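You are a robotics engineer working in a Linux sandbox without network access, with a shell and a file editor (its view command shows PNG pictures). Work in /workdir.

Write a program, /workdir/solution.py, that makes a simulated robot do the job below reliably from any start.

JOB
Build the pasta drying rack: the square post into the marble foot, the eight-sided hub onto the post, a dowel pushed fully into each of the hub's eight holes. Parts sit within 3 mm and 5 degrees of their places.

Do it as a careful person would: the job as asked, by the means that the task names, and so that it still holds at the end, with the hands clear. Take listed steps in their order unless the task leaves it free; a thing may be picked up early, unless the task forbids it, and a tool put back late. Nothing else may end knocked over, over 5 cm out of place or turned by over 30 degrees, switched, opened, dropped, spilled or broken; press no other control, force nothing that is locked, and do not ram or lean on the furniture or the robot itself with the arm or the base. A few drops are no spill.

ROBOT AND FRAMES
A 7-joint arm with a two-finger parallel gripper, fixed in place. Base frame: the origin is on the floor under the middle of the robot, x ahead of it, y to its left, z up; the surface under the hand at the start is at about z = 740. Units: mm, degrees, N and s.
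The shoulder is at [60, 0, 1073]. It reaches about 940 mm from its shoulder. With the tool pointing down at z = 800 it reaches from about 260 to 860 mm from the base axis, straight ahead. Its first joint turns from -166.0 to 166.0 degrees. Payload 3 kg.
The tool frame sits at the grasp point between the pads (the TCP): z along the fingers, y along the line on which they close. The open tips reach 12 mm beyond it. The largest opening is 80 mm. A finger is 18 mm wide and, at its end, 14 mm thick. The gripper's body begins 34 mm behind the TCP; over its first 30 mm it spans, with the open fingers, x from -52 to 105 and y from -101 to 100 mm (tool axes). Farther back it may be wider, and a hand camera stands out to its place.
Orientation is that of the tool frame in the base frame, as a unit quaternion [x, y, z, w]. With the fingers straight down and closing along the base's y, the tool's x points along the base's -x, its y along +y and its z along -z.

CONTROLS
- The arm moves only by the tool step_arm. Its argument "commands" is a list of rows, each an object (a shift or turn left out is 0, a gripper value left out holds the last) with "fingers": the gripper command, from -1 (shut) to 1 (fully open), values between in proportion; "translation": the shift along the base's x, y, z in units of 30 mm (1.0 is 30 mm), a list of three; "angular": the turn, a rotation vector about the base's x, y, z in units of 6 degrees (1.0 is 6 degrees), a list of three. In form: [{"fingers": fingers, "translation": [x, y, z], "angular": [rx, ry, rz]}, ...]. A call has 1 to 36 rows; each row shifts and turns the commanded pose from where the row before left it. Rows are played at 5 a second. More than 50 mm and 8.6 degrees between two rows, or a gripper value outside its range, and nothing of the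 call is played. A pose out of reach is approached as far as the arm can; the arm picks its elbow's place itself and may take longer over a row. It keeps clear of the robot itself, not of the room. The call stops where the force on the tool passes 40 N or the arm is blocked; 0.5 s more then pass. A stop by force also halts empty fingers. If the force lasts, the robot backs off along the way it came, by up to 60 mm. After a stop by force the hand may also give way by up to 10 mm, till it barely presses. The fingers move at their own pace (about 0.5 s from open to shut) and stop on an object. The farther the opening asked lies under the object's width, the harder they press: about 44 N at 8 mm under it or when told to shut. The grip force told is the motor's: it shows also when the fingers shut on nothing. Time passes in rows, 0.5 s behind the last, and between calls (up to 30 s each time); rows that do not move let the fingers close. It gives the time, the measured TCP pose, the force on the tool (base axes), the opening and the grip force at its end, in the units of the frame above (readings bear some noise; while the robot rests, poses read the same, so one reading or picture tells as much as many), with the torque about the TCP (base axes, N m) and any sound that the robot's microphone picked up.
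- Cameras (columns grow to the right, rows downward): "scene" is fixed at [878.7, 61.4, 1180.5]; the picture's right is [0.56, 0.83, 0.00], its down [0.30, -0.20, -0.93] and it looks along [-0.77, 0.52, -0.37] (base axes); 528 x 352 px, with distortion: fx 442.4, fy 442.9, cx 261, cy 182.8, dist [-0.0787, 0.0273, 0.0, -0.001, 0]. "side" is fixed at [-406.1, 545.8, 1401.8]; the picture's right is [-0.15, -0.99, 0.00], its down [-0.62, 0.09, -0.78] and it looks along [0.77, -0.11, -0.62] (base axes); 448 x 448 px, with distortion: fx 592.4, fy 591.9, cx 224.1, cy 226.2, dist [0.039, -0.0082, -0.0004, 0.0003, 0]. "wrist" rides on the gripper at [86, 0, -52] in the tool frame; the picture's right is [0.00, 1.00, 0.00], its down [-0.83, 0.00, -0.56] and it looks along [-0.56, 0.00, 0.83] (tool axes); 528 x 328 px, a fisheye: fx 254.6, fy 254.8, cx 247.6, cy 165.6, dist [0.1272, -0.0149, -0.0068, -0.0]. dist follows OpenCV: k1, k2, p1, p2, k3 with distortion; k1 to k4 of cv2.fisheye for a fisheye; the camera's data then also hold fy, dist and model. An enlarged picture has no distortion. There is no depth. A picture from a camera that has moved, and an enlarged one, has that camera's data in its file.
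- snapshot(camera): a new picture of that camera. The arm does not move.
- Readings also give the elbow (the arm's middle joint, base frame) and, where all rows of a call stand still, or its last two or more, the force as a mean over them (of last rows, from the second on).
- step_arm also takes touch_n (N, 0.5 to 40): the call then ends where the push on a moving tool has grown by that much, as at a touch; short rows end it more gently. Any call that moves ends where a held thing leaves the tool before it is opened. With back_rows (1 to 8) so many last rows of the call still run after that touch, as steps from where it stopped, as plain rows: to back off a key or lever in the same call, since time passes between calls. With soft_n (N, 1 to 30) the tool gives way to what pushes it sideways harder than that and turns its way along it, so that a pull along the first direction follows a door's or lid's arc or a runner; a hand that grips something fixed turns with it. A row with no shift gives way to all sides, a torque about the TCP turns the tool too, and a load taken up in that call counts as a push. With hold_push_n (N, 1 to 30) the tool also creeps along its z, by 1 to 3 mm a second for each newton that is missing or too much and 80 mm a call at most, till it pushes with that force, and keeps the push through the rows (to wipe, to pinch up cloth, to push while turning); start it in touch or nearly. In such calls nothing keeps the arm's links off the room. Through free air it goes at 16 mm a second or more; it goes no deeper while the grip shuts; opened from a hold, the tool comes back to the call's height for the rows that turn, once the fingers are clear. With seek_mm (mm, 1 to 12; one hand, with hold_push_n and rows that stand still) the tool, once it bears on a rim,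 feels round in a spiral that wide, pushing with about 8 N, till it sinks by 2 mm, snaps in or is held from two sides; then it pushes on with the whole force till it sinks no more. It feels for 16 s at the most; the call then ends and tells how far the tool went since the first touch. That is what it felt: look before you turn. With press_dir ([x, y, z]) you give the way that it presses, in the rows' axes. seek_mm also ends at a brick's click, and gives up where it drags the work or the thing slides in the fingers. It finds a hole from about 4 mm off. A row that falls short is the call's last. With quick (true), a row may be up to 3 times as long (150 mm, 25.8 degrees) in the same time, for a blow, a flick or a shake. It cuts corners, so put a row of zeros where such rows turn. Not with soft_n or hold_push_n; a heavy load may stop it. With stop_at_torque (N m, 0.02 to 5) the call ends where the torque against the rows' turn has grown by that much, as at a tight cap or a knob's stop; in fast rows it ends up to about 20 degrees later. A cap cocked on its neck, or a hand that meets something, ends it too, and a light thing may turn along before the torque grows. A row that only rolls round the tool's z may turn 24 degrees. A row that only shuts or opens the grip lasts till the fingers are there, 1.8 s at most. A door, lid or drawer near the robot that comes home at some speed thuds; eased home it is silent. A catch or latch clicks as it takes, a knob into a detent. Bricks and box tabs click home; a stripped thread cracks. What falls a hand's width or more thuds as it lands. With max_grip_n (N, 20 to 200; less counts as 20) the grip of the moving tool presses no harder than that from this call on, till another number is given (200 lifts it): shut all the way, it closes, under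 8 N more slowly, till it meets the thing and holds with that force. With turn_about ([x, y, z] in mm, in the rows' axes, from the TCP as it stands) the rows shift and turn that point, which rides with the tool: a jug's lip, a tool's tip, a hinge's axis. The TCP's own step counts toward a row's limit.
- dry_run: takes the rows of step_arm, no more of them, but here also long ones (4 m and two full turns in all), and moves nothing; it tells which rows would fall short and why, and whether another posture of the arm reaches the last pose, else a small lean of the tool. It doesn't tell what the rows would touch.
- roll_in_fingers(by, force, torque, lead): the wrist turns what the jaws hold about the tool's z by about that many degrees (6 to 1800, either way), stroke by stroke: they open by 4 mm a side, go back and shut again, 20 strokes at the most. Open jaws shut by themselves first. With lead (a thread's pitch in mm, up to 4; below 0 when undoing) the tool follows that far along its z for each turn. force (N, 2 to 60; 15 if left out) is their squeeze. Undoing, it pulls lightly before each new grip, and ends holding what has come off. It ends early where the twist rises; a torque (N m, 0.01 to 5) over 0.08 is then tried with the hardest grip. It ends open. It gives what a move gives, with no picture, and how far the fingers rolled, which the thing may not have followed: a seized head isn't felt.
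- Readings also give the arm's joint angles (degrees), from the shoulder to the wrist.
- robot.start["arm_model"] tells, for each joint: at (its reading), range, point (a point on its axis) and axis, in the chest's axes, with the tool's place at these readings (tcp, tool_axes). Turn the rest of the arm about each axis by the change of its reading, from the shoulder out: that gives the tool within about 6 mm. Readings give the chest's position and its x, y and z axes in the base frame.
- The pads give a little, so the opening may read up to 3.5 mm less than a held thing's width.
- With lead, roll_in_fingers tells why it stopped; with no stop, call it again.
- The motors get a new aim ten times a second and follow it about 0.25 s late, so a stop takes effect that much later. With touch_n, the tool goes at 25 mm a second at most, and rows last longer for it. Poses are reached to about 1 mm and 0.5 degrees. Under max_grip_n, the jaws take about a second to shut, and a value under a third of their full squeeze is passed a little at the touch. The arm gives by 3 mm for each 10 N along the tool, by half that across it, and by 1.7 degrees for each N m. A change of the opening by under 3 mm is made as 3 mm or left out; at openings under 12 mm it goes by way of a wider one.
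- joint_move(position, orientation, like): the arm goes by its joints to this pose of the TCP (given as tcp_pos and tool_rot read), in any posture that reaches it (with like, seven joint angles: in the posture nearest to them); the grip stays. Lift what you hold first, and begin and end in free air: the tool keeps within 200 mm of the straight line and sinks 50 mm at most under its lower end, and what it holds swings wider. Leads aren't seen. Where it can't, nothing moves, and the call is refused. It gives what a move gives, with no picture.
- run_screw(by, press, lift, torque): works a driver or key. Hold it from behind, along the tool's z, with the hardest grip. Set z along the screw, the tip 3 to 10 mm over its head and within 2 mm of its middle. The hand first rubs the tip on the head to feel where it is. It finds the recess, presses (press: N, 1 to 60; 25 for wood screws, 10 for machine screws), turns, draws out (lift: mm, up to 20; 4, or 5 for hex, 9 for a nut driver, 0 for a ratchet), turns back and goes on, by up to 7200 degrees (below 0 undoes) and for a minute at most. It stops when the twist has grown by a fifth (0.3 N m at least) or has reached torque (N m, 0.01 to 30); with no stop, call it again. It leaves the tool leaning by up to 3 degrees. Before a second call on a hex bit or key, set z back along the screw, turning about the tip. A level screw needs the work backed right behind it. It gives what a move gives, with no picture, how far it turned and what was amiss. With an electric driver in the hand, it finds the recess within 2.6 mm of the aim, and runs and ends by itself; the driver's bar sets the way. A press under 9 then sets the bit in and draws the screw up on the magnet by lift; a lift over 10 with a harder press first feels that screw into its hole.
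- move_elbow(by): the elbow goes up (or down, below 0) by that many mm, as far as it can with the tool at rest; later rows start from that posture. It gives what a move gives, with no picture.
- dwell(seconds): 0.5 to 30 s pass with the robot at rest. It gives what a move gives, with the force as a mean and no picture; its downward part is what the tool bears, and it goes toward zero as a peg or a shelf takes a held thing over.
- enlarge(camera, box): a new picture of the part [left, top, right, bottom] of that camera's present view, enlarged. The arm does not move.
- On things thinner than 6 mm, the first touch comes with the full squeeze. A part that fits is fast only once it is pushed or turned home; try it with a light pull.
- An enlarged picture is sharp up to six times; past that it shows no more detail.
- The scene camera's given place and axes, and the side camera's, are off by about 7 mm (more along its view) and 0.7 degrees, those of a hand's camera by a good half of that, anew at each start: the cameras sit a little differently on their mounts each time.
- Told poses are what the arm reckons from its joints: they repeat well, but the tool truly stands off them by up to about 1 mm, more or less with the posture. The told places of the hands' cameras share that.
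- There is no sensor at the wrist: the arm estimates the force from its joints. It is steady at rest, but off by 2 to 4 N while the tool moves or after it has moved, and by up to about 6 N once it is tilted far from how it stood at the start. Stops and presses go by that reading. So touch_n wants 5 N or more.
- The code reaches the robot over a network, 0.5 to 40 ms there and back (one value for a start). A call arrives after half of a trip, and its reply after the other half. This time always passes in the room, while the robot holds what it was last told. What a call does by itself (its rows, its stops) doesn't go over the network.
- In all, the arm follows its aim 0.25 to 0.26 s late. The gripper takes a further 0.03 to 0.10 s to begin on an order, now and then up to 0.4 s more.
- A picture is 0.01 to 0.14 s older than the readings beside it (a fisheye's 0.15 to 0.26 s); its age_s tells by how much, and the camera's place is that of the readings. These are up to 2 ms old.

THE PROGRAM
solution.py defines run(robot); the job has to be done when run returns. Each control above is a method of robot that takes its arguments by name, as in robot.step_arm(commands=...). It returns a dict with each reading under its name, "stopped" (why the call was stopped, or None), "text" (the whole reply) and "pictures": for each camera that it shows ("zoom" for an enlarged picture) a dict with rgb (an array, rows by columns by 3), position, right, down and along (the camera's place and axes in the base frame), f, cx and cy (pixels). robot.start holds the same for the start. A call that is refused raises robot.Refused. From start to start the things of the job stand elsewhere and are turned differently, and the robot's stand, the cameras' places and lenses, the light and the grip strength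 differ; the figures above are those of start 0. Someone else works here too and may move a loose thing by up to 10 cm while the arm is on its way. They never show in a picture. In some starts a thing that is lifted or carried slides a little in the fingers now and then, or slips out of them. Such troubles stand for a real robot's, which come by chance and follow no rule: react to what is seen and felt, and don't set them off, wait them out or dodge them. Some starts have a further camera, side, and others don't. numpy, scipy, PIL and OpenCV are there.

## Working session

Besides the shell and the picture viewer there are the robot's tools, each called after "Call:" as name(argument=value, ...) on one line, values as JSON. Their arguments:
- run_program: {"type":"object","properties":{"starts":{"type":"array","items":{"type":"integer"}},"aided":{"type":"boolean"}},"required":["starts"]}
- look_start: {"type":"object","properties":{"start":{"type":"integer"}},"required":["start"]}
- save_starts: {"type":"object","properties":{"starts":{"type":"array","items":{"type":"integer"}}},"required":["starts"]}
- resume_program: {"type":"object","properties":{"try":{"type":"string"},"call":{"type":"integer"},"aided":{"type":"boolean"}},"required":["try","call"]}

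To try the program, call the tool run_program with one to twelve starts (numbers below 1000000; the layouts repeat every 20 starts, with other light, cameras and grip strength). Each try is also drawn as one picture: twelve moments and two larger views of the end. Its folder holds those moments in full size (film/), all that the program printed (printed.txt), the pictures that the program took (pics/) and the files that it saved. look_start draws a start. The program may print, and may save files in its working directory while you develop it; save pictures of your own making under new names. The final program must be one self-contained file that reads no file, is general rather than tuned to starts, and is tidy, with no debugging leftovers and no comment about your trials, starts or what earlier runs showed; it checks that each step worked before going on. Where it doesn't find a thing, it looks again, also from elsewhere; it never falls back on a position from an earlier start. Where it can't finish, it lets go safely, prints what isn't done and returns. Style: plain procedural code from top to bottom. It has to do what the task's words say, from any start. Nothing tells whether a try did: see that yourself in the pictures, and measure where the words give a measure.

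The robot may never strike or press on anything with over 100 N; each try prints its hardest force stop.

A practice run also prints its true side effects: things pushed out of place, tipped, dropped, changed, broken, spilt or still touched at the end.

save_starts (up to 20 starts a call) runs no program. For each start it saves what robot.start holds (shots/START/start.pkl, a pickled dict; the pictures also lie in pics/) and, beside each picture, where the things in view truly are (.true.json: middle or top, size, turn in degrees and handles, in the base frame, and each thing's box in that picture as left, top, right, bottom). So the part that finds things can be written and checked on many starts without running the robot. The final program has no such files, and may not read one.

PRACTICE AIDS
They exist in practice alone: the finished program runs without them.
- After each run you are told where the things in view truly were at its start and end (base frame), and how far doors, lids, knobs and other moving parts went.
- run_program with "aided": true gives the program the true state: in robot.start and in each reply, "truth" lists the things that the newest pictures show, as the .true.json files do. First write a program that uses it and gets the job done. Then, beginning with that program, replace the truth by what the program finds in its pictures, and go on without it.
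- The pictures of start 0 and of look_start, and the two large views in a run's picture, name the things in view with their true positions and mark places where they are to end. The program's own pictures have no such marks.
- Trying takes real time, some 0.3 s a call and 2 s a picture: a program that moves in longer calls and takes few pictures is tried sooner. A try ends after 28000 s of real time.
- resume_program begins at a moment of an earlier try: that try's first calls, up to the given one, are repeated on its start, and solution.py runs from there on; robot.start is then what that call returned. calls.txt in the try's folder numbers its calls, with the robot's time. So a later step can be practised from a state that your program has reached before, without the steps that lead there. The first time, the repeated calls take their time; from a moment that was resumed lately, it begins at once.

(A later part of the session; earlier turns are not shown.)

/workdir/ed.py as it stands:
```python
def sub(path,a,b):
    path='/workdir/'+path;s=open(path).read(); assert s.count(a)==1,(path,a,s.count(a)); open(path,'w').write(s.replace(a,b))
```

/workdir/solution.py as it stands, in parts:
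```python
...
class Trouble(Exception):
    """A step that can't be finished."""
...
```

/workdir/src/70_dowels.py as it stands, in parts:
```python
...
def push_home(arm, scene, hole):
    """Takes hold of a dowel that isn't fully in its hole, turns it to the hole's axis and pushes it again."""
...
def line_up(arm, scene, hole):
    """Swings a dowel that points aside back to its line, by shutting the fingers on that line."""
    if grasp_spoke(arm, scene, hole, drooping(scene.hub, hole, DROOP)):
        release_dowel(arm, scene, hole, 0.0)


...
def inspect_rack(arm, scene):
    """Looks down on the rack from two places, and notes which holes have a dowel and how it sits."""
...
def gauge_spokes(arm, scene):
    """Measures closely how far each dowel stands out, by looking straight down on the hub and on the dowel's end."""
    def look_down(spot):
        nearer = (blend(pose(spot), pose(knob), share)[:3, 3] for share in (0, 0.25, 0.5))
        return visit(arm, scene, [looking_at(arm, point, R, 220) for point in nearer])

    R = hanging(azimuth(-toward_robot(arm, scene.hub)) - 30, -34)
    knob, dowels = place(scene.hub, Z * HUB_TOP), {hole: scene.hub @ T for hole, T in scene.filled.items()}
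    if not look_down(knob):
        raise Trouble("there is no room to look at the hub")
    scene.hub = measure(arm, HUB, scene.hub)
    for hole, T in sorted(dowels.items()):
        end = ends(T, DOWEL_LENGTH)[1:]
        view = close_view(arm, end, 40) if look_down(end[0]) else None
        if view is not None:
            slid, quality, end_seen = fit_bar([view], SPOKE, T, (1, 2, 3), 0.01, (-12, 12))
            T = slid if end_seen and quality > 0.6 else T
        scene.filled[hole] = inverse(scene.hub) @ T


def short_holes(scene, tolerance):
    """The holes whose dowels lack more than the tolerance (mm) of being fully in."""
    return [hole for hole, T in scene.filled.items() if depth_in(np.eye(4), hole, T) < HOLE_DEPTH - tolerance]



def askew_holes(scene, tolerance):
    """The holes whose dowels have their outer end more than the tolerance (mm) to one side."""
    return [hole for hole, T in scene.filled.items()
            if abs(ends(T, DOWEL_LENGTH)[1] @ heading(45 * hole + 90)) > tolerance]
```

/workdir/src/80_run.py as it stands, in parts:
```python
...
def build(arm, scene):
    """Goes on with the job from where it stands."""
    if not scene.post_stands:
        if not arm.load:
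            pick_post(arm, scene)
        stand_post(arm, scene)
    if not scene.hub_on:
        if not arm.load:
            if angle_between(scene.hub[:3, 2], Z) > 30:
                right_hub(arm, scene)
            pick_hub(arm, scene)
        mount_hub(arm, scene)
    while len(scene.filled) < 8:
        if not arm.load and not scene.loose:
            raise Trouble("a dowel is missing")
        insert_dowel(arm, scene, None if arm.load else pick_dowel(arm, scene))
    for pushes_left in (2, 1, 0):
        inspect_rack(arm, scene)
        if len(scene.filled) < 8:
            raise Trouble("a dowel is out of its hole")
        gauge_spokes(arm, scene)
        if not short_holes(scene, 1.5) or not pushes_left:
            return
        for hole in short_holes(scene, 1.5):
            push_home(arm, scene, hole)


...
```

Call:
run_program(starts=[96,100,101,107,108,111,114,113], aided=true)

```text
start 96: the program ran to its end; ended at 1120 s after 693 calls; force stops 0; side effects: none; picture: runs/041_start96/film.png
truly, at the start (base frame, mm): marble foot middle [259.0, 593.0, 767.0], turned -115.0 degrees; square post middle [436.0, 639.0, 752.0], turned -45.0 degrees; eight-sided hub middle [167.0, 439.0, 779.0], turned 128.0 degrees; dowel middle [314.0, 287.0, 758.0], turned 53.0 degrees; dowel middle [335.0, 315.0, 758.0], turned 53.0 degrees; dowel middle [355.0, 342.0, 758.0], turned 53.0 degrees; dowel middle [376.0, 369.0, 758.0], turned 53.0 degrees; dowel middle [396.0, 396.0, 758.0], turned 53.0 degrees; dowel middle [417.0, 423.0, 758.0], turned 53.0 degrees; dowel middle [437.0, 450.0, 758.0], turned 53.0 degrees; dowel middle [457.0, 478.0, 758.0], turned 53.0 degrees; curd mould middle [580.0, 113.0, 773.0], turned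 45.0 degrees; whey pan middle [509.0, 255.0, 751.0], turned 45.0 degrees; follower disc middle [665.0, 198.0, 754.0], turned 45.0 degrees; dowel rest middle [386.0, 383.0, 749.0], turned -37.0 degrees; press base middle [710.0, 435.0, 856.0], turned 45.0 degrees
truly, at the end (base frame, mm): marble foot middle [258.0, 594.0, 767.0], turned -115.0 degrees; square post middle [258.0, 594.0, 866.0], turned 155.0 degrees; eight-sided hub middle [258.0, 594.0, 997.0], turned 155.0 degrees; dowel middle [292.0, 502.0, 995.0], turned 32.0 degrees; dowel middle [348.0, 554.0, 995.0], turned 80.0 degrees; dowel middle [217.0, 505.0, 995.0], turned -11.0 degrees; dowel middle [350.0, 629.0, 995.0], turned 125.0 degrees; dowel middle [166.0, 561.0, 995.0], turned -56.0 degrees; dowel middle [300.0, 683.0, 995.0], turned 171.0 degrees; dowel middle [224.0, 686.0, 995.0], turned -146.0 degrees; dowel middle [170.0, 636.0, 995.0], turned -98.0 degrees; dowel rest middle [386.0, 383.0, 749.0], turned -37.0 degrees
truly, parts that move: brown mailer right inner wall turns from 90 (shut) to 0 (open) degrees: 0 at the start, 0 to 0 on the way, 0 at the end; brown mailer right wall top turns from 90 (shut) to 0 (open) degrees: 0 at the start, 0 to 0 on the way, 0 at the end; brown mailer right outer wall turns from 90 (shut) to 0 (open) degrees: -0 at the start, -0 to -0 on the way, -0 at the end; brown mailer right back ear turns from 90 (shut) to 0 (open) degrees: 0 at the start, 0 to 0 on the way, 0 at the end; brown mailer right front ear turns from 90 (shut) to 0 (open) degrees: -0 at the start, -0 to -0 on the way, -0 at the end; brown mailer right lid wing turns from 90 (shut) to 0 (open) degrees: 0 at the start, 0 to 0 on the way, 0 at the end
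Trouble: the foot isn't where it was.
The rack is built.

start 100: the program ran to its end; ended at 1070 s after 674 calls; force stops 0; side effects: none; picture: runs/041_start100/film.png
truly, at the start (base frame, mm): marble foot middle [235.0, 616.0, 767.0], turned -130.0 degrees; square post middle [430.0, 653.0, 752.0], turned -49.0 degrees; eight-sided hub middle [97.0, 537.0, 779.0], turned 43.0 degrees; dowel middle [260.0, 375.0, 758.0], turned 38.0 degrees; dowel middle [287.0, 395.0, 758.0], turned 38.0 degrees; dowel middle [313.0, 416.0, 758.0], turned 38.0 degrees; dowel middle [340.0, 437.0, 758.0], turned 38.0 degrees; dowel middle [367.0, 458.0, 758.0], turned 38.0 degrees; dowel middle [394.0, 478.0, 758.0], turned 38.0 degrees; dowel middle [421.0, 499.0, 758.0], turned 38.0 degrees; dowel middle [448.0, 520.0, 758.0], turned 38.0 degrees; whey pan middle [474.0, 290.0, 751.0], turned 45.0 degrees; dowel rest middle [354.0, 448.0, 749.0], turned -52.0 degrees; curd mould middle [544.0, 148.0, 773.0], turned 45.0 degrees; follower disc middle [629.0, 233.0, 754.0], turned 45.0 degrees; press base middle [675.0, 470.0, 856.0], turned 45.0 degrees
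truly, at the end (base frame, mm): marble foot middle [235.0, 616.0, 767.0], turned -129.0 degrees; square post middle [235.0, 616.0, 866.0], turned 141.0 degrees; eight-sided hub middle [235.0, 616.0, 997.0], turned 50.0 degrees; dowel middle [244.0, 518.0, 995.0], turned 19.0 degrees; dowel middle [311.0, 553.0, 995.0], turned 65.0 degrees; dowel middle [172.0, 541.0, 995.0], turned -26.0 degrees; dowel middle [333.0, 626.0, 995.0], turned 112.0 degrees; dowel middle [297.0, 692.0, 996.0], turned 145.0 degrees; dowel middle [137.0, 608.0, 995.0], turned -70.0 degrees; dowel middle [225.0, 714.0, 996.0], turned -15.0 degrees; dowel middle [159.0, 678.0, 995.0], turned -116.0 degrees; dowel rest middle [352.0, 446.0, 749.0], turned -52.0 degrees
truly, parts that move: brown mailer right inner wall turns from 90 (shut) to 0 (open) degrees: 0 at the start, 0 to 0 on the way, 0 at the end; brown mailer right wall top turns from 90 (shut) to 0 (open) degrees: 0 at the start, 0 to 0 on the way, 0 at the end; brown mailer right outer wall turns from 90 (shut) to 0 (open) degrees: -0 at the start, -0 to -0 on the way, -0 at the end; brown mailer right back ear turns from 90 (shut) to 0 (open) degrees: 0 at the start, 0 to 0 on the way, 0 at the end; brown mailer right lid wing turns from 90 (shut) to 0 (open) degrees: 0 at the start, 0 to 0 on the way, 0 at the end; brown mailer right front ear turns from 90 (shut) to 0 (open) degrees: -0 at the start, -0 to -0 on the way, -0 at the end
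The rack is built.

start 101: the program ran to its end; ended at 1169 s after 722 calls; force stops 0; side effects: none; picture: runs/041_start101/film.png
truly, at the start (base frame, mm): marble foot middle [455.0, 577.0, 767.0], turned -48.0 degrees; square post middle [573.0, 650.0, 752.0], turned -47.0 degrees; eight-sided hub middle [300.0, 498.0, 779.0], turned -73.0 degrees; dowel middle [463.0, 301.0, 758.0], turned 39.0 degrees; dowel middle [489.0, 322.0, 758.0], turned 39.0 degrees; dowel middle [516.0, 344.0, 758.0], turned 39.0 degrees; dowel middle [543.0, 365.0, 758.0], turned 39.0 degrees; dowel middle [569.0, 386.0, 758.0], turned 39.0 degrees; dowel middle [596.0, 407.0, 758.0], turned 39.0 degrees; dowel middle [622.0, 429.0, 758.0], turned 39.0 degrees; dowel middle [649.0, 450.0, 758.0], turned 39.0 degrees; brown mailer right front ear middle [162.0, 613.0, 741.0], turned to -0.0 degrees (shut 90.0, open 0.0); brown mailer right inner wall middle [273.0, 624.0, 741.0], turned to 0.0 degrees (shut 90.0, open 0.0)
truly, at the end (base frame, mm): marble foot middle [428.0, 620.0, 767.0], turned -48.0 degrees; square post middle [428.0, 620.0, 866.0], turned 133.0 degrees; eight-sided hub middle [428.0, 621.0, 997.0], turned -47.0 degrees; dowel middle [423.0, 522.0, 996.0], turned 122.0 degrees; dowel middle [494.0, 548.0, 995.0], turned 58.0 degrees; dowel middle [526.0, 616.0, 996.0], turned 93.0 degrees; dowel middle [355.0, 554.0, 995.0], turned -32.0 degrees; dowel middle [500.0, 687.0, 995.0], turned 137.0 degrees; dowel middle [431.0, 719.0, 996.0], turned -27.0 degrees; dowel middle [329.0, 624.0, 995.0], turned -78.0 degrees; dowel middle [361.0, 692.0, 995.0], turned -119.0 degrees; dowel rest middle [555.0, 375.0, 749.0], turned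 -51.0 degrees
truly, parts that move: brown mailer right front ear turns from 90 (shut) to 0 (open) degrees: -0 at the start, -0 to -0 on the way, -0 at the end; brown mailer right inner wall turns from 90 (shut) to 0 (open) degrees: 0 at the start, 0 to 0 on the way, 0 at the end; brown mailer right wall top turns from 90 (shut) to 0 (open) degrees: 0 at the start, 0 to 0 on the way, 0 at the end; brown mailer right outer wall turns from 90 (shut) to 0 (open) degrees: -0 at the start, -0 to -0 on the way, -0 at the end; brown mailer right back ear turns from 90 (shut) to 0 (open) degrees: 0 at the start, 0 to 0 on the way, 0 at the end; brown mailer right lid wing turns from 90 (shut) to 0 (open) degrees: 0 at the start, 0 to 0 on the way, 0 at the end; brown mailer lid turns from 90 (shut) to 0 (open) degrees: -0 at the start, -0 to -0 on the way, -0 at the end
Trouble: the foot isn't where it was.
The rack is built.

start 107: the program ran to its end; ended at 1192 s after 823 calls; force stops 0; side effects: none; picture: runs/041_start107/film.png
truly, at the start (base frame, mm): marble foot middle [318.0, 624.0, 767.0], turned -51.0 degrees; square post middle [479.0, 656.0, 752.0], turned -47.0 degrees; eight-sided hub middle [207.0, 510.0, 779.0], turned -52.0 degrees; dowel middle [312.0, 362.0, 758.0], turned 37.0 degrees; dowel middle [339.0, 382.0, 758.0], turned 37.0 degrees; dowel middle [366.0, 403.0, 758.0], turned 37.0 degrees; dowel middle [394.0, 423.0, 758.0], turned 37.0 degrees; dowel middle [421.0, 444.0, 758.0], turned 37.0 degrees; dowel middle [448.0, 464.0, 758.0], turned 37.0 degrees; dowel middle [475.0, 485.0, 758.0], turned 37.0 degrees; dowel middle [502.0, 505.0, 758.0], turned 37.0 degrees; dowel rest middle [408.0, 434.0,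 749.0], turned -53.0 degrees; whey pan middle [544.0, 290.0, 751.0], turned 45.0 degrees
truly, at the end (base frame, mm): marble foot middle [318.0, 624.0, 767.0], turned -51.0 degrees; square post middle [318.0, 624.0, 866.0], turned 129.0 degrees; eight-sided hub middle [318.0, 624.0, 997.0], turned -51.0 degrees; dowel middle [308.0, 527.0, 996.0], turned 16.0 degrees; dowel middle [380.0, 548.0, 995.0], turned 54.0 degrees; dowel middle [416.0, 615.0, 995.0], turned 101.0 degrees; dowel middle [242.0, 562.0, 995.0], turned -37.0 degrees; dowel middle [394.0, 687.0, 995.0], turned 131.0 degrees; dowel middle [220.0, 634.0, 995.0], turned -92.0 degrees; dowel middle [328.0, 722.0, 996.0], turned -25.0 degrees; dowel middle [256.0, 700.0, 995.0], turned -128.0 degrees; dowel rest middle [407.0, 433.0, 749.0], turned -53.0 degrees
truly, parts that move: brown mailer right inner wall turns from 90 (shut) to 0 (open) degrees: 0 at the start, 0 to 0 on the way, 0 at the end; brown mailer right wall top turns from 90 (shut) to 0 (open) degrees: 0 at the start, 0 to 0 on the way, 0 at the end; brown mailer right outer wall turns from 90 (shut) to 0 (open) degrees: -0 at the start, -0 to -0 on the way, -0 at the end; brown mailer right back ear turns from 90 (shut) to 0 (open) degrees: 0 at the start, 0 to 0 on the way, 0 at the end; brown mailer right lid wing turns from 90 (shut) to 0 (open) degrees: 0 at the start, 0 to 0 on the way, 0 at the end; brown mailer right front ear turns from 90 (shut) to 0 (open) degrees: -0 at the start, -0 to -0 on the way, -0 at the end
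Trouble: the dowel slipped out of the fingers.
Trouble: the dowel slipped out of the fingers.
The rack is built.

start 108: the program ran to its end; ended at 1291 s after 885 calls; force stops 0; side effects: none; picture: runs/041_start108/film.png
truly, at the start (base frame, mm): marble foot middle [324.0, 492.0, 767.0], turned -38.0 degrees; square post middle [473.0, 523.0, 752.0], turned -38.0 degrees; eight-sided hub middle [152.0, 403.0, 779.0], turned 20.0 degrees; dowel middle [350.0, 213.0, 758.0], turned 43.0 degrees; dowel middle [375.0, 236.0, 758.0], turned 43.0 degrees; dowel middle [399.0, 260.0, 758.0], turned 43.0 degrees; dowel middle [424.0, 283.0, 758.0], turned 43.0 degrees; dowel middle [449.0, 306.0, 758.0], turned 43.0 degrees; dowel middle [474.0, 330.0, 758.0], turned 43.0 degrees; dowel middle [498.0, 353.0, 758.0], turned 43.0 degrees; dowel middle [523.0, 376.0, 758.0], turned 43.0 degrees; brown mailer right front ear middle [20.0, 542.0, 741.0], turned to -0.0 degrees (shut 90.0, open 0.0); brown mailer right inner wall middle [131.0, 554.0, 741.0], turned to 0.0 degrees (shut 90.0, open 0.0); brown mailer right wall top middle [109.0, 576.0, 741.0], turned to 0.0 degrees (shut 90.0, open 0.0); brown mailer right outer wall middle [86.0, 599.0, 741.0], turned to -0.0 degrees (shut 90.0, open 0.0); brown mailer front wall middle [-66.0, 627.0, 741.0], turned to 0.0 degrees (shut 90.0, open 0.0)
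truly, at the end (base frame, mm): marble foot middle [324.0, 493.0, 767.0], turned -37.0 degrees; square post middle [324.0, 493.0, 866.0], turned 142.0 degrees; eight-sided hub middle [324.0, 493.0, 997.0], turned -38.0 degrees; dowel middle [403.0, 434.0, 996.0], turned 59.0 degrees; dowel middle [337.0, 396.0, 996.0], turned -173.0 degrees; dowel middle [265.0, 415.0, 995.0], turned -23.0 degrees; dowel middle [422.0, 507.0, 995.0], turned 111.0 degrees; dowel middle [385.0, 571.0, 995.0], turned -36.0 degrees; dowel middle [227.0, 481.0, 995.0], turned -68.0 degrees; dowel middle [311.0, 590.0, 995.0], turned -155.0 degrees; dowel middle [246.0, 553.0, 995.0], turned -111.0 degrees; dowel rest middle [436.0, 295.0, 749.0], turned -46.0 degrees
truly, parts that move: brown mailer right front ear turns from 90 (shut) to 0 (open) degrees: -0 at the start, -0 to -0 on the way, -0 at the end; brown mailer right inner wall turns from 90 (shut) to 0 (open) degrees: 0 at the start, 0 to 0 on the way, 0 at the end; brown mailer right wall top turns from 90 (shut) to 0 (open) degrees: 0 at the start, 0 to 0 on the way, 0 at the end; brown mailer right outer wall turns from 90 (shut) to 0 (open) degrees: -0 at the start, -0 to -0 on the way, -0 at the end; brown mailer front wall turns from 90 (shut) to 0 (open) degrees: 0 at the start, 0 to 0 on the way, 0 at the end; brown mailer right back ear turns from 90 (shut) to 0 (open) degrees: 0 at the start, 0 to 0 on the way, 0 at the end; brown mailer right lid wing turns from 90 (shut) to 0 (open) degrees: 0 at the start, 0 to 0 on the way, 0 at the end
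Trouble: the dowel slipped out of the fingers.
Trouble: the hand met something on its way to the dowel.
Trouble: the dowel slipped out of the fingers.
Trouble: the dowel slipped out of the fingers.
The rack is built.

start 111: the program ran to its end; ended at 1052 s after 679 calls; force stops 0; side effects: none; picture: runs/041_start111/film.png
truly, at the start (base frame, mm): marble foot middle [186.0, 573.0, 767.0], turned -40.0 degrees; square post middle [350.0, 670.0, 752.0], turned -44.0 degrees; eight-sided hub middle [98.0, 441.0, 779.0], turned 61.0 degrees; dowel middle [263.0, 304.0, 758.0], turned 48.0 degrees; dowel middle [286.0, 329.0, 758.0], turned 48.0 degrees; dowel middle [308.0, 354.0, 758.0], turned 48.0 degrees; dowel middle [331.0, 379.0, 758.0], turned 48.0 degrees; dowel middle [354.0, 405.0, 758.0], turned 48.0 degrees; dowel middle [377.0, 430.0, 758.0], turned 48.0 degrees; dowel middle [400.0, 455.0, 758.0], turned 48.0 degrees; dowel middle [423.0, 480.0, 758.0], turned 48.0 degrees; brown mailer right front ear middle [-86.0, 648.0, 741.0], turned to -0.0 degrees (shut 90.0, open 0.0)
truly, at the end (base frame, mm): marble foot middle [186.0, 573.0, 767.0], turned -40.0 degrees; square post middle [186.0, 573.0, 866.0], turned 140.0 degrees; eight-sided hub middle [186.0, 573.0, 997.0], turned 50.0 degrees; dowel middle [194.0, 476.0, 996.0], turned 10.0 degrees; dowel middle [261.0, 510.0, 995.0], turned 65.0 degrees; dowel middle [283.0, 582.0, 995.0], turned 112.0 degrees; dowel middle [122.0, 498.0, 995.0], turned -25.0 degrees; dowel middle [248.0, 649.0, 995.0], turned 156.0 degrees; dowel middle [88.0, 564.0, 995.0], turned -69.0 degrees; dowel middle [176.0, 671.0, 995.0], turned -161.0 degrees; dowel middle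 [110.0, 636.0, 996.0], turned -108.0 degrees; dowel rest middle [341.0, 390.0, 749.0], turned -42.0 degrees
truly, parts that move: brown mailer right front ear turns from 90 (shut) to 0 (open) degrees: -0 at the start, -0 to -0 on the way, -0 at the end; brown mailer right inner wall turns from 90 (shut) to 0 (open) degrees: 0 at the start, 0 to 0 on the way, 0 at the end; brown mailer right wall top turns from 90 (shut) to 0 (open) degrees: 0 at the start, 0 to 0 on the way, 0 at the end; brown mailer right outer wall turns from 90 (shut) to 0 (open) degrees: -0 at the start, -0 to -0 on the way, -0 at the end; brown mailer right back ear turns from 90 (shut) to 0 (open) degrees: 0 at the start, 0 to 0 on the way, 0 at the end; brown mailer right lid wing turns from 90 (shut) to 0 (open) degrees: 0 at the start, 0 to 0 on the way, 0 at the end
The rack is built.

start 114: the program ran to its end; ended at 1121 s after 696 calls; force stops 0; side effects: none; picture: runs/041_start114/film.png
truly, at the start (base frame, mm): marble foot middle [306.0, 636.0, 767.0], turned -50.0 degrees; square post middle [464.0, 683.0, 752.0], turned -36.0 degrees; eight-sided hub middle [204.0, 517.0, 779.0], turned -161.0 degrees; dowel middle [366.0, 346.0, 758.0], turned 53.0 degrees; dowel middle [386.0, 373.0, 758.0], turned 53.0 degrees; dowel middle [407.0, 400.0, 758.0], turned 53.0 degrees; dowel middle [427.0, 427.0, 758.0], turned 53.0 degrees; dowel middle [447.0, 455.0, 758.0], turned 53.0 degrees; dowel middle [468.0, 482.0, 758.0], turned 53.0 degrees; dowel middle [488.0, 509.0, 758.0], turned 53.0 degrees; dowel middle [508.0, 537.0, 758.0], turned 53.0 degrees; brown mailer right front ear middle [20.0, 684.0, 741.0], turned to -0.0 degrees (shut 90.0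, open 0.0); brown mailer right inner wall middle [131.0, 695.0, 741.0], turned to 0.0 degrees (shut 90.0, open 0.0); brown mailer right wall top middle [109.0, 717.0, 741.0], turned to 0.0 degrees (shut 90.0, open 0.0); brown mailer right outer wall middle [86.0, 740.0, 741.0], turned to -0.0 degrees (shut 90.0, open 0.0)
truly, at the end (base frame, mm): marble foot middle [306.0, 637.0, 767.0], turned -50.0 degrees; square post middle [306.0, 637.0, 866.0], turned 40.0 degrees; eight-sided hub middle [306.0, 637.0, 997.0], turned -140.0 degrees; dowel middle [298.0, 539.0, 996.0], turned 155.0 degrees; dowel middle [370.0, 562.0, 995.0], turned 55.0 degrees; dowel middle [404.0, 629.0, 995.0], turned 98.0 degrees; dowel middle [231.0, 573.0, 995.0], turned -35.0 degrees; dowel middle [380.0, 701.0, 995.0], turned 135.0 degrees; dowel middle [314.0, 735.0, 996.0], turned -39.0 degrees; dowel middle [208.0, 645.0, 995.0], turned -79.0 degrees; dowel middle [243.0, 712.0, 995.0], turned -126.0 degrees; dowel rest middle [438.0, 442.0, 749.0], turned -37.0 degrees
truly, parts that move: brown mailer right front ear turns from 90 (shut) to 0 (open) degrees: -0 at the start, -0 to -0 on the way, -0 at the end; brown mailer right inner wall turns from 90 (shut) to 0 (open) degrees: 0 at the start, 0 to 0 on the way, 0 at the end; brown mailer right wall top turns from 90 (shut) to 0 (open) degrees: 0 at the start, 0 to 0 on the way, 0 at the end; brown mailer right outer wall turns from 90 (shut) to 0 (open) degrees: -0 at the start, -0 to -0 on the way, -0 at the end; brown mailer right back ear turns from 90 (shut) to 0 (open) degrees: 0 at the start, 0 to 0 on the way, 0 at the end; brown mailer right lid wing turns from 90 (shut) to 0 (open) degrees: 0 at the start, 0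 to 0 on the way, 0 at the end
The rack is built.

start 113: the program ran to its end; ended at 1218 s after 773 calls; force stops 0; side effects: none; picture: runs/041_start113/film.png
truly, at the start (base frame, mm): marble foot middle [388.0, 641.0, 767.0], turned 50.0 degrees; square post middle [515.0, 712.0, 752.0], turned -41.0 degrees; eight-sided hub middle [225.0, 543.0, 779.0], turned -14.0 degrees; dowel middle [384.0, 356.0, 758.0], turned 39.0 degrees; dowel middle [410.0, 377.0, 758.0], turned 39.0 degrees; dowel middle [436.0, 399.0, 758.0], turned 39.0 degrees; dowel middle [463.0, 420.0, 758.0], turned 39.0 degrees; dowel middle [489.0, 442.0, 758.0], turned 39.0 degrees; dowel middle [515.0, 464.0, 758.0], turned 39.0 degrees; dowel middle [541.0, 485.0, 758.0], turned 39.0 degrees; dowel middle [568.0, 507.0, 758.0], turned 39.0 degrees; dowel rest middle [476.0, 432.0, 749.0], turned -51.0 degrees; whey pan middle [615.0, 290.0, 751.0], turned 45.0 degrees
truly, at the end (base frame, mm): marble foot middle [388.0, 640.0, 767.0], turned 50.0 degrees; square post middle [388.0, 640.0, 866.0], turned 140.0 degrees; eight-sided hub middle [388.0, 640.0, 997.0], turned -40.0 degrees; dowel middle [396.0, 542.0, 996.0], turned 129.0 degrees; dowel middle [463.0, 577.0, 995.0], turned 64.0 degrees; dowel middle [325.0, 565.0, 995.0], turned -26.0 degrees; dowel middle [486.0, 648.0, 996.0], turned 100.0 degrees; dowel middle [451.0, 716.0, 996.0], turned 145.0 degrees; dowel middle [290.0, 631.0, 995.0], turned -72.0 degrees; dowel middle [379.0, 738.0, 996.0], turned -18.0 degrees; dowel middle [313.0, 703.0, 995.0], turned -114.0 degrees; dowel rest middle [475.0, 430.0, 749.0], turned -51.0 degrees
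truly, parts that move: brown mailer right inner wall turns from 90 (shut) to 0 (open) degrees: 0 at the start, 0 to 0 on the way, 0 at the end; brown mailer right wall top turns from 90 (shut) to 0 (open) degrees: 0 at the start, 0 to 0 on the way, 0 at the end; brown mailer right outer wall turns from 90 (shut) to 0 (open) degrees: -0 at the start, -0 to -0 on the way, -0 at the end; brown mailer right back ear turns from 90 (shut) to 0 (open) degrees: 0 at the start, 0 to 0 on the way, 0 at the end; brown mailer right front ear turns from 90 (shut) to 0 (open) degrees: -0 at the start, -0 to -0 on the way, -0 at the end; brown mailer right lid wing turns from 90 (shut) to 0 (open) degrees: 0 at the start, 0 to 0 on the way, 0 at the end
The rack is built.
```

```bash
cd /workdir; for r in runs/041_*; do echo == $r; grep "SIDE\|EXPERIMENT\|GAUGED\|TROUBLE\|push_home" $r/log.txt | cut -c1-250; done
```

```text
== runs/041_start100
[499 746s]   GAUGED {0: 22.3, 1: 21.9, 2: 21.8, 3: 21.9, 4: 21.5, 5: 21.7, 6: 21.7, 7: 21.5}
[499 746s]   SIDES {0: 1.3, 1: 0.3, 2: -2.8, 3: 0.6, 4: -0.4, 5: 1.2, 6: 0.6, 7: 0.7}
[500 746s]   TRUESIDE {0: (0.5, -2, 92), 1: (0.5, -2, 92), 2: (-0.9, -3, 92), 3: (0.6, -3, 92), 4: (-0.9, -3, 92), 5: (0.5, -3, 92), 6: (0.5, -3, 92), 7: (0.5, -3, 92)} hub yaw true 51.0 seen 50.51
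[500 746s] EXPERIMENT line up all
[626 915s]   GAUGED {0: 22.0, 1: 21.9, 2: 21.8, 3: 21.9, 4: 23.2, 5: 21.6, 6: 21.6, 7: 21.7}
[626 915s]   SIDES {0: 0.6, 1: 0.8, 2: 0.9, 3: -1.1, 4: -0.2, 5: 0.1, 6: -0.3, 7: 0.8}
[627 915s]   TRUESIDE {0: (0.8, -2, 92), 1: (0.9, -2, 92), 2: (0.8, -3, 92), 3: (-1.1, -3, 92), 4: (-0.6, -3, 92), 5: (-0.1, -3, 92), 6: (0.1, -3, 92), 7: (0.9, -3, 92)} hub yaw true 50.0 seen 50.31
[627 915s] EXPERIMENT line up askew []
[672 1068s]   GAUGED {0: 21.9, 1: 21.7, 2: 21.9, 3: 21.5, 4: 21.6, 5: 22.0, 6: 21.8, 7: 21.6}
[672 1068s]   SIDES {0: 0.7, 1: 0.4, 2: 0.7, 3: -1.4, 4: -0.6, 5: -0.3, 6: -0.2, 7: 1.2}
[673 1068s]   TRUESIDE {0: (0.8, -2, 92), 1: (0.8, -2, 92), 2: (0.8, -3, 92), 3: (-1.2, -3, 92), 4: (-0.7, -3, 92), 5: (-0.2, -3, 92), 6: (-0.0, -3, 92), 7: (0.8, -3, 92)} hub yaw true 50.0 seen 50.35
== runs/041_start101
[73 101s] !! TROUBLE the foot isn't where it was ['run', 'run', 'build', 'build', 'stand_post', 'look_at_socket', 'measure'] q 0.24 d029
[545 839s]   GAUGED {0: 22.1, 1: 22.2, 2: 22.2, 3: 23.2, 4: 21.6, 5: 21.6, 6: 21.9, 7: 22.2}
[545 839s]   SIDES {0: 0.3, 1: 2.1, 2: 1.2, 3: 0.3, 4: 0.0, 5: 0.1, 6: -0.2, 7: 0.4}
[546 839s]   TRUESIDE {0: (0.2, -3, 93), 1: (1.4, -2, 92), 2: (0.9, -2, 92), 3: (0.5, -3, 92), 4: (0.3, -3, 92), 5: (-0.5, -2, 92), 6: (-0.5, -3, 92), 7: (0.4, -2, 92)} hub yaw true -48.0 seen 42.40
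[546 839s] EXPERIMENT line up all
[672 1012s]   GAUGED {0: 21.7, 1: 21.9, 2: 21.8, 3: 22.8, 4: 21.7, 5: 21.9, 6: 21.8, 7: 22.0}
[672 1012s]   SIDES {0: 0.4, 1: 1.0, 2: 1.2, 3: 1.3, 4: -0.8, 5: -0.4, 6: -1.3, 7: -0.3}
[673 1012s]   TRUESIDE {0: (-0.2, -3, 93), 1: (1.1, -2, 92), 2: (1.3, -3, 92), 3: (1.1, -3, 92), 4: (-0.1, -3, 92), 5: (-0.9, -2, 92), 6: (-0.8, -3, 92), 7: (-0.9, -2, 92)} hub yaw true -47.0 seen 42.61
[673 1012s] EXPERIMENT line up askew []
[718 1167s]   GAUGED {0: 22.0, 1: 22.1, 2: 22.2, 3: 21.7, 4: 21.7, 5: 21.5, 6: 21.9, 7: 21.8}
[718 1167s]   SIDES {0: -0.1, 1: 1.0, 2: 1.3, 3: 1.2, 4: -0.5, 5: 0.0, 6: -1.3, 7: -0.9}
[719 1167s]   TRUESIDE {0: (-0.2, -3, 93), 1: (1.0, -2, 92), 2: (1.2, -3, 92), 3: (1.1, -3, 92), 4: (-0.2, -3, 92), 5: (-0.9, -2, 92), 6: (-0.9, -3, 92), 7: (-1.0, -2, 92)} hub yaw true -47.0 seen 42.64
== runs/041_start107
[235 341s] !! TROUBLE the dowel slipped out of the fingers ['build', 'pick_dowel', 'rise', 'move', 'glide', 'note'] q 0.95 d067 d068
[332 460s] !! TROUBLE the dowel slipped out of the fingers ['build', 'build', 'pick_dowel', 'move', 'glide', 'note'] q 0.95 d107 d108
[645 863s]   GAUGED {0: 21.8, 1: 21.9, 2: 21.9, 3: 22.0, 4: 21.7, 5: 21.8, 6: 22.1, 7: 22.0}
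[645 863s]   SIDES {0: 4.5, 1: 1.2, 2: 0.6, 3: -0.6, 4: 0.4, 5: 0.9, 6: 0.6, 7: 1.0}
[646 863s]   TRUESIDE {0: (2.5, -3, 93), 1: (0.3, -2, 92), 2: (0.3, -3, 92), 3: (-0.8, -3, 93), 4: (-0.5, -3, 92), 5: (1.2, -2, 92), 6: (0.3, -3, 92), 7: (1.3, -3, 92)} hub yaw true -51.0 seen 39.02
[646 863s] EXPERIMENT line up all
[774 1036s]   GAUGED {0: 21.9, 1: 22.0, 2: 22.1, 3: 21.8, 4: 21.5, 5: 21.7, 6: 21.7, 7: 22.0}
[774 1036s]   SIDES {0: 1.1, 1: 0.0, 2: 0.8, 3: -0.1, 4: -0.2, 5: -0.0, 6: -0.9, 7: 1.2}
[775 1036s]   TRUESIDE {0: (0.9, -3, 93), 1: (0.1, -2, 92), 2: (0.1, -3, 92), 3: (0.1, -3, 93), 4: (0.2, -3, 92), 5: (-0.0, -2, 92), 6: (0.2, -3, 92), 7: (1.1, -3, 92)} hub yaw true -51.0 seen 39.12
[775 1036s] EXPERIMENT line up askew []
[821 1190s]   GAUGED {0: 21.8, 1: 21.8, 2: 21.9, 3: 22.0, 4: 21.8, 5: 21.6, 6: 21.9, 7: 21.8}
[821 1190s]   SIDES {0: 1.7, 1: -0.1, 2: 0.3, 3: 0.1, 4: -0.1, 5: -0.1, 6: -0.8, 7: 1.2}
[822 1190s]   TRUESIDE {0: (0.9, -3, 93), 1: (0.1, -2, 92), 2: (0.1, -3, 92), 3: (0.1, -3, 93), 4: (0.1, -3, 92), 5: (-0.0, -2, 92), 6: (0.1, -3, 92), 7: (1.1, -3, 92)} hub yaw true -51.0 seen 39.13
== runs/041_start108
[257 406s] !! TROUBLE the dowel slipped out of the fingers ['build', 'pick_dowel', 'rise', 'move', 'glide', 'note'] q 0.97 d057 d058
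[307 447s] !! TROUBLE the hand met something on its way to the dowel ['run', 'run', 'build', 'build', 'pick_dowel', 'grasp'] q 0.97 d090 d091
[477 694s] !! TROUBLE the dowel slipped out of the fingers ['build', 'build', 'pick_dowel', 'move', 'glide', 'note'] q 0.95 d138 d139
[523 736s] !! TROUBLE the dowel slipped out of the fingers ['build', 'pick_dowel', 'rise', 'move', 'glide', 'note'] q 0.95 d165 d166
[697 945s]   GAUGED {0: 21.5, 1: 21.5, 2: 21.4, 3: 22.1, 4: 22.0, 5: 22.1, 6: 21.9, 7: 21.8}
[697 945s]   SIDES {0: -0.0, 1: -0.8, 2: 5.3, 3: 1.6, 4: 0.3, 5: 0.1, 6: 0.4, 7: 0.6}
[698 945s]   TRUESIDE {0: (-0.2, -2, 92), 1: (0.0, -3, 92), 2: (2.6, -3, 87), 3: (0.1, -2, 92), 4: (-0.2, -3, 92), 5: (-0.9, -3, 92), 6: (0.6, -3, 92), 7: (0.1, -2, 88)} hub yaw true -37.0 seen -37.44
[698 945s] EXPERIMENT line up all
[825 1118s]   GAUGED {0: 21.5, 1: 21.5, 2: 21.5, 3: 21.9, 4: 21.9, 5: 21.8, 6: 22.0, 7: 21.7}
[825 1118s]   SIDES {0: 1.8, 1: 1.3, 2: 3.6, 3: 0.8, 4: 0.8, 5: -0.3, 6: 0.4, 7: 0.5}
[826 1118s]   TRUESIDE {0: (1.5, -2, 92), 1: (1.3, -3, 92), 2: (1.5, -3, 87), 3: (0.3, -3, 92), 4: (0.1, -3, 92), 5: (-0.6, -3, 92), 6: (0.9, -3, 92), 7: (0.4, -2, 88)} hub yaw true -38.0 seen -37.62
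[826 1118s] EXPERIMENT line up askew [2]
[883 1290s]   GAUGED {0: 21.7, 1: 21.9, 2: 21.7, 3: 21.8, 4: 21.9, 5: 21.9, 6: 22.1, 7: 21.6}
[883 1290s]   SIDES {0: 1.9, 1: 1.2, 2: -0.8, 3: 1.0, 4: 0.5, 5: -0.3, 6: 0.5, 7: 0.8}
[884 1290s]   TRUESIDE {0: (1.4, -2, 92), 1: (1.2, -3, 92), 2: (-0.8, -3, 88), 3: (0.3, -3, 92), 4: (-0.0, -3, 92), 5: (-0.7, -3, 92), 6: (0.8, -3, 92), 7: (0.3, -2, 88)} hub yaw true -38.0 seen -37.56
== runs/041_start111
[501 731s]   GAUGED {0: 21.7, 1: 21.8, 2: 23.9, 3: 21.9, 4: 21.6, 5: 21.7, 6: 21.7, 7: 21.3}
[501 731s]   SIDES {0: -0.3, 1: 0.2, 2: -0.9, 3: -0.9, 4: -0.5, 5: 0.3, 6: -0.6, 7: 0.1}
[502 731s]   TRUESIDE {0: (0.2, -3, 92), 1: (1.0, -3, 92), 2: (-1.2, -2, 92), 3: (-1.0, -3, 92), 4: (-0.5, -3, 92), 5: (0.1, -2, 92), 6: (-0.5, -3, 92), 7: (1.1, -2, 92)} hub yaw true 50.0 seen 50.24
[502 731s] EXPERIMENT line up all
[631 900s]   GAUGED {0: 22.1, 1: 21.7, 2: 23.5, 3: 21.5, 4: 21.7, 5: 21.9, 6: 22.2, 7: 21.6}
[631 900s]   SIDES {0: 0.5, 1: 0.4, 2: 0.8, 3: -0.2, 4: -1.0, 5: -1.2, 6: -0.7, 7: -0.4}
[632 900s]   TRUESIDE {0: (0.9, -3, 92), 1: (1.0, -3, 92), 2: (0.2, -2, 92), 3: (-0.0, -3, 92), 4: (-1.2, -3, 92), 5: (-0.9, -2, 92), 6: (-0.5, -3, 92), 7: (0.1, -3, 92)} hub yaw true 50.0 seen 50.25
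[632 900s] EXPERIMENT line up askew []
[677 1050s]   GAUGED {0: 21.5, 1: 21.6, 2: 23.3, 3: 21.7, 4: 21.6, 5: 21.9, 6: 22.1, 7: 21.6}
[677 1050s]   SIDES {0: 0.4, 1: 0.2, 2: -0.6, 3: -0.3, 4: -0.7, 5: -0.8, 6: -0.7, 7: -0.2}
[678 1050s]   TRUESIDE {0: (0.9, -3, 92), 1: (1.0, -3, 92), 2: (0.1, -2, 92), 3: (-0.0, -3, 92), 4: (-1.3, -3, 92), 5: (-0.9, -2, 92), 6: (-0.5, -3, 92), 7: (0.1, -3, 92)} hub yaw true 50.0 seen 50.26
== runs/041_start113
[538 825s]   GAUGED {0: 20.0, 1: 21.9, 2: 21.9, 3: 21.7, 4: 22.0, 5: 23.3, 6: 21.9, 7: 22.0}
[538 825s]   SIDES {0: -0.8, 1: 2.9, 2: -1.1, 3: -4.3, 4: 1.3, 5: -0.1, 6: 1.0, 7: 1.0}
[539 825s]   TRUESIDE {0: (-0.5, -2, 92), 1: (1.8, -2, 92), 2: (-0.4, -3, 92), 3: (-2.1, -3, 92), 4: (0.4, -3, 92), 5: (-0.1, -2, 92), 6: (0.4, -3, 92), 7: (0.9, -2, 92)} hub yaw true -40.0 seen 49.75
[539 825s] == push_home 0 cpu 31
[595 883s]   GAUGED {0: 21.5, 1: 21.6, 2: 20.8, 3: 22.1, 4: 21.9, 5: 21.9, 6: 21.3, 7: 21.7}
[595 883s]   SIDES {0: -0.1, 1: 2.6, 2: -0.5, 3: -4.1, 4: 0.9, 5: 0.3, 6: 1.0, 7: 1.1}
[596 883s]   TRUESIDE {0: (-0.4, -2, 92), 1: (1.9, -2, 92), 2: (-0.4, -3, 92), 3: (-2.1, -3, 92), 4: (0.4, -3, 92), 5: (-0.1, -2, 92), 6: (0.4, -3, 92), 7: (0.9, -2, 92)} hub yaw true -40.0 seen 49.74
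[596 883s] EXPERIMENT line up all
[725 1060s]   GAUGED {0: 21.6, 1: 21.7, 2: 21.9, 3: 21.9, 4: 21.8, 5: 21.7, 6: 21.9, 7: 22.0}
[725 1060s]   SIDES {0: 1.2, 1: 0.6, 2: -0.4, 3: 0.4, 4: -0.8, 5: -1.0, 6: -0.6, 7: -1.3}
[726 1060s]   TRUESIDE {0: (0.6, -2, 92), 1: (0.5, -2, 92), 2: (-0.0, -3, 92), 3: (0.5, -3, 92), 4: (-0.0, -3, 92), 5: (-0.5, -2, 92), 6: (-0.0, -3, 92), 7: (-0.5, -2, 92)} hub yaw true -40.0 seen 49.97
[726 1060s] EXPERIMENT line up askew []
[771 1216s]   GAUGED {0: 21.4, 1: 21.5, 2: 21.8, 3: 22.1, 4: 21.9, 5: 23.3, 6: 21.4, 7: 21.6}
[771 1216s]   SIDES {0: 1.2, 1: 0.5, 2: -0.5, 3: 0.6, 4: -0.8, 5: -0.7, 6: -1.0, 7: -1.2}
[772 1216s]   TRUESIDE {0: (0.6, -2, 92), 1: (0.5, -2, 92), 2: (-0.0, -3, 92), 3: (0.5, -3, 92), 4: (0.0, -3, 92), 5: (-0.5, -2, 92), 6: (0.0, -3, 92), 7: (-0.5, -2, 92)} hub yaw true -40.0 seen 49.97
== runs/041_start114
[518 792s]   GAUGED {0: 22.1, 1: 22.0, 2: 21.7, 3: 22.9, 4: 22.7, 5: 21.8, 6: 23.4, 7: 22.1}
[518 792s]   SIDES {0: 2.7, 1: 0.9, 2: -1.0, 3: -0.5, 4: -2.0, 5: -0.0, 6: 0.3, 7: 0.0}
[519 792s]   TRUESIDE {0: (0.9, -3, 93), 1: (1.0, -2, 92), 2: (-0.5, -3, 92), 3: (0.0, -3, 92), 4: (-1.1, -3, 92), 5: (0.0, -2, 92), 6: (-0.5, -3, 92), 7: (0.0, -3, 92)} hub yaw true -140.0 seen 40.32
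[519 792s] EXPERIMENT line up all
[646 964s]   GAUGED {0: 22.0, 1: 22.2, 2: 22.1, 3: 23.0, 4: 21.5, 5: 22.0, 6: 21.6, 7: 21.9}
[646 964s]   SIDES {0: 0.6, 1: -1.3, 2: -1.4, 3: 0.5, 4: 0.1, 5: 0.1, 6: 0.6, 7: 0.1}
[647 964s]   TRUESIDE {0: (0.6, -3, 93), 1: (-0.2, -2, 92), 2: (-0.8, -3, 92), 3: (-0.2, -3, 92), 4: (-0.0, -3, 92), 5: (-0.3, -2, 92), 6: (-0.0, -3, 92), 7: (-0.3, -3, 93)} hub yaw true -140.0 seen 40.48
[647 964s] EXPERIMENT line up askew []
[693 1119s]   GAUGED {0: 22.0, 1: 21.9, 2: 21.9, 3: 22.8, 4: 21.6, 5: 21.7, 6: 21.9, 7: 22.1}
[693 1119s]   SIDES {0: 0.4, 1: -1.4, 2: -1.2, 3: -0.0, 4: -0.2, 5: -0.3, 6: 0.4, 7: 0.3}
[694 1119s]   TRUESIDE {0: (0.6, -3, 93), 1: (-0.3, -2, 92), 2: (-0.8, -3, 92), 3: (-0.3, -3, 92), 4: (-0.0, -3, 92), 5: (-0.3, -2, 92), 6: (-0.0, -3, 92), 7: (-0.3, -3, 93)} hub yaw true -140.0 seen 40.48
== runs/041_start96
[66 95s] !! TROUBLE the foot isn't where it was ['run', 'run', 'build', 'build', 'stand_post', 'look_at_socket', 'measure'] q 0.69 d026
[518 796s]   GAUGED {0: 21.7, 1: 21.9, 2: 22.8, 3: 21.9, 4: 21.9, 5: 21.8, 6: 21.8, 7: 21.8}
[518 796s]   SIDES {0: 1.4, 1: 0.1, 2: -0.2, 3: 0.1, 4: 0.0, 5: 1.2, 6: 0.6, 7: 0.9}
[519 796s]   TRUESIDE {0: (0.5, -2, 92), 1: (-0.4, -3, 92), 2: (-0.4, -2, 92), 3: (-0.4, -3, 92), 4: (0.5, -3, 92), 5: (1.5, -3, 92), 6: (0.5, -3, 92), 7: (0.5, -3, 92)} hub yaw true 155.0 seen 64.98
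[519 796s] EXPERIMENT line up all
[643 965s]   GAUGED {0: 21.6, 1: 21.8, 2: 23.3, 3: 21.7, 4: 21.7, 5: 21.4, 6: 21.6, 7: 22.0}
[643 965s]   SIDES {0: -1.5, 1: 1.1, 2: -0.5, 3: -1.0, 4: 0.7, 5: 0.7, 6: 1.3, 7: 1.1}
[644 965s]   TRUESIDE {0: (-0.5, -3, 92), 1: (0.5, -3, 92), 2: (-0.9, -3, 92), 3: (-0.5, -3, 92), 4: (0.4, -3, 92), 5: (0.5, -3, 92), 6: (1.8, -3, 92), 7: (1.4, -3, 92)} hub yaw true 155.0 seen 65.01
[644 965s] EXPERIMENT line up askew []
[689 1118s]   GAUGED {0: 21.9, 1: 21.8, 2: 23.1, 3: 21.3, 4: 21.5, 5: 21.4, 6: 21.8, 7: 22.3}
[689 1118s]   SIDES {0: -0.6, 1: 1.5, 2: -0.4, 3: -0.6, 4: 0.2, 5: 0.4, 6: 1.1, 7: 0.8}
[690 1118s]   TRUESIDE {0: (-0.5, -3, 92), 1: (0.5, -3, 92), 2: (-0.9, -3, 92), 3: (-0.5, -3, 92), 4: (0.4, -3, 92), 5: (0.5, -3, 92), 6: (1.8, -3, 92), 7: (1.4, -3, 92)} hub yaw true 155.0 seen 65.01
```

```bash
cd /workdir; cat > tmp/e.py <<'E'
from ed import sub
sub('src/80_run.py','''    for pushes_left in (2, 1, 0):
        inspect_rack(arm, scene)
        if len(scene.filled) < 8:
            raise Trouble("a dowel is out of its hole")
        gauge_spokes(arm, scene)
        if not short_holes(scene, 1.5) or not pushes_left:
            return
        for hole in short_holes(scene, 1.5):
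            push_home(arm, scene, hole)
''','''    for rounds_left in (3, 2, 1, 0):
        inspect_rack(arm, scene)
        if len(scene.filled) < 8:
            raise Trouble("a dowel is out of its hole")
        gauge_spokes(arm, scene)
        short, askew = short_holes(scene, 1.2), askew_holes(scene, 2.0)
        if not (short or askew) or not rounds_left:
            return
        for hole in short:
            push_home(arm, scene, hole)
        for hole in askew:
            line_up(arm, scene, hole)
''')
sub('src/70_dowels.py','''"""Measures closely how far each dowel stands out, by looking straight down on the hub and on the dowel's end."""''','''"""Measures closely where each dowel's outer end is, by looking straight down on the hub and on that end."""''')
E
PYTHONPATH=$PYTHONPATH:. python3 tmp/e.py; awk 'length>120' src/*.py; cat src/[1-8]*.py > solution.py; python3 -m py_compile solution.py && md5sum solution.py; diff <(cat old/src_final/[1-8]*.py) solution.py; ls drops.txt resume.txt 2>&1
```

```text
371e9dabbfb018ec46a0b57dbc610353  solution.py
1634a1635,1637
> # By this angle a dowel that is fully in droops in the play of its hole.
> DROOP = 2.3
> 
1796c1799
< def release_dowel(arm, scene, hole):
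---
> def release_dowel(arm, scene, hole, back=1.0):
1798c1801
<     move(arm, shifted(arm.aim, in_hole(scene.hub, hole)[:3, 2]), 1)
---
>     move(arm, shifted(arm.aim, in_hole(scene.hub, hole)[:3, 2] * back), 1)
1831,1834c1834,1840
< def push_home(arm, scene, hole):
<     """Takes hold of a dowel that isn't fully in its hole, lines it up and pushes it again."""
<     dowel = scene.hub @ scene.filled[hole]
<     lined_up = in_hole(scene.hub, hole, depth_in(scene.hub, hole, dowel))
---
> def drooping(hub, hole, angle):
>     home = in_hole(hub, hole)
>     return turned(home, -home[:3, 1] * angle, mouth_of(hub, hole))
> 
> 
> def grasp_spoke(arm, scene, hole, dowel):
>     """Takes hold of the dowel in this hole as if it had the given pose. Tells whether the hand could get there."""
1840c1846
<         joints, merit = best_posture(arm, scene, path, arm.opening, but=dowel)
---
>         joints, merit = best_posture(arm, scene, path, arm.opening, but=scene.hub @ scene.filled[hole])
1844,1847c1850,1867
<             glide(arm, turned(arm.aim, unit(np.cross(dowel[:3, 2], lined_up[:3, 2]))
<                               * angle_between(dowel[:3, 2], lined_up[:3, 2]), mouth_of(scene.hub, hole)), 2)
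<             push_in(arm, scene, hole, 3.5)
<             return release_dowel(arm, scene, hole)
---
>             return True
>     return False
> 
> 
> def push_home(arm, scene, hole):
>     """Takes hold of a dowel that isn't fully in its hole, turns it to the hole's axis and pushes it again."""
>     dowel, out = scene.hub @ scene.filled[hole], in_hole(scene.hub, hole)[:3, 2]
>     if grasp_spoke(arm, scene, hole, dowel):
>         by = unit(np.cross(dowel[:3, 2], out)) * angle_between(dowel[:3, 2], out)
>         glide(arm, turned(arm.aim, by, mouth_of(scene.hub, hole)), 2)
>         push_in(arm, scene, hole, 3.5)
>         release_dowel(arm, scene, hole)
> 
> 
> def line_up(arm, scene, hole):
>     """Swings a dowel that points aside back to its line, by shutting the fingers on that line."""
>     if grasp_spoke(arm, scene, hole, drooping(scene.hub, hole, DROOP)):
>         release_dowel(arm, scene, hole, 0.0)
1852,1855c1872,1874
<     mouth, home, fits = mouth_of(hub, hole), in_hole(hub, hole), []
<     for droop in (2.5, 5, 8, 11):
<         drooping = turned(home, -home[:3, 1] * droop, mouth)
<         swings = [turned(drooping, Z * angle, mouth) for angle in np.arange(-3, 3.1, 0.5)]
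---
>     mouth, fits = mouth_of(hub, hole), []
>     for droop in (DROOP, 5, 8, 11):
>         swings = [turned(drooping(hub, hole, droop), Z * angle, mouth) for angle in np.arange(-3, 3.1, 0.5)]
1887c1906
<     """Measures closely how far each dowel stands out, by looking straight down on the hub and on the dowel's end."""
---
>     """Measures closely where each dowel's outer end is, by looking straight down on the hub and on that end."""
1910a1930,1935
> 
> def askew_holes(scene, tolerance):
>     """The holes whose dowels have their outer end more than the tolerance (mm) to one side."""
>     return [hole for hole, T in scene.filled.items()
>             if abs(ends(T, DOWEL_LENGTH)[1] @ heading(45 * hole + 90)) > tolerance]
> 
1976c2001
<     for pushes_left in (2, 1, 0):
---
>     for rounds_left in (3, 2, 1, 0):
1981c2006,2007
<         if not short_holes(scene, 1.5) or not pushes_left:
---
>         short, askew = short_holes(scene, 1.2), askew_holes(scene, 2.0)
>         if not (short or askew) or not rounds_left:
1983c2009
<         for hole in short_holes(scene, 1.5):
---
>         for hole in short:
1984a2011,2012
>         for hole in askew:
>             line_up(arm, scene, hole)
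ls: cannot access 'drops.txt': No such file or directory
ls: cannot access 'resume.txt': No such file or directory
```

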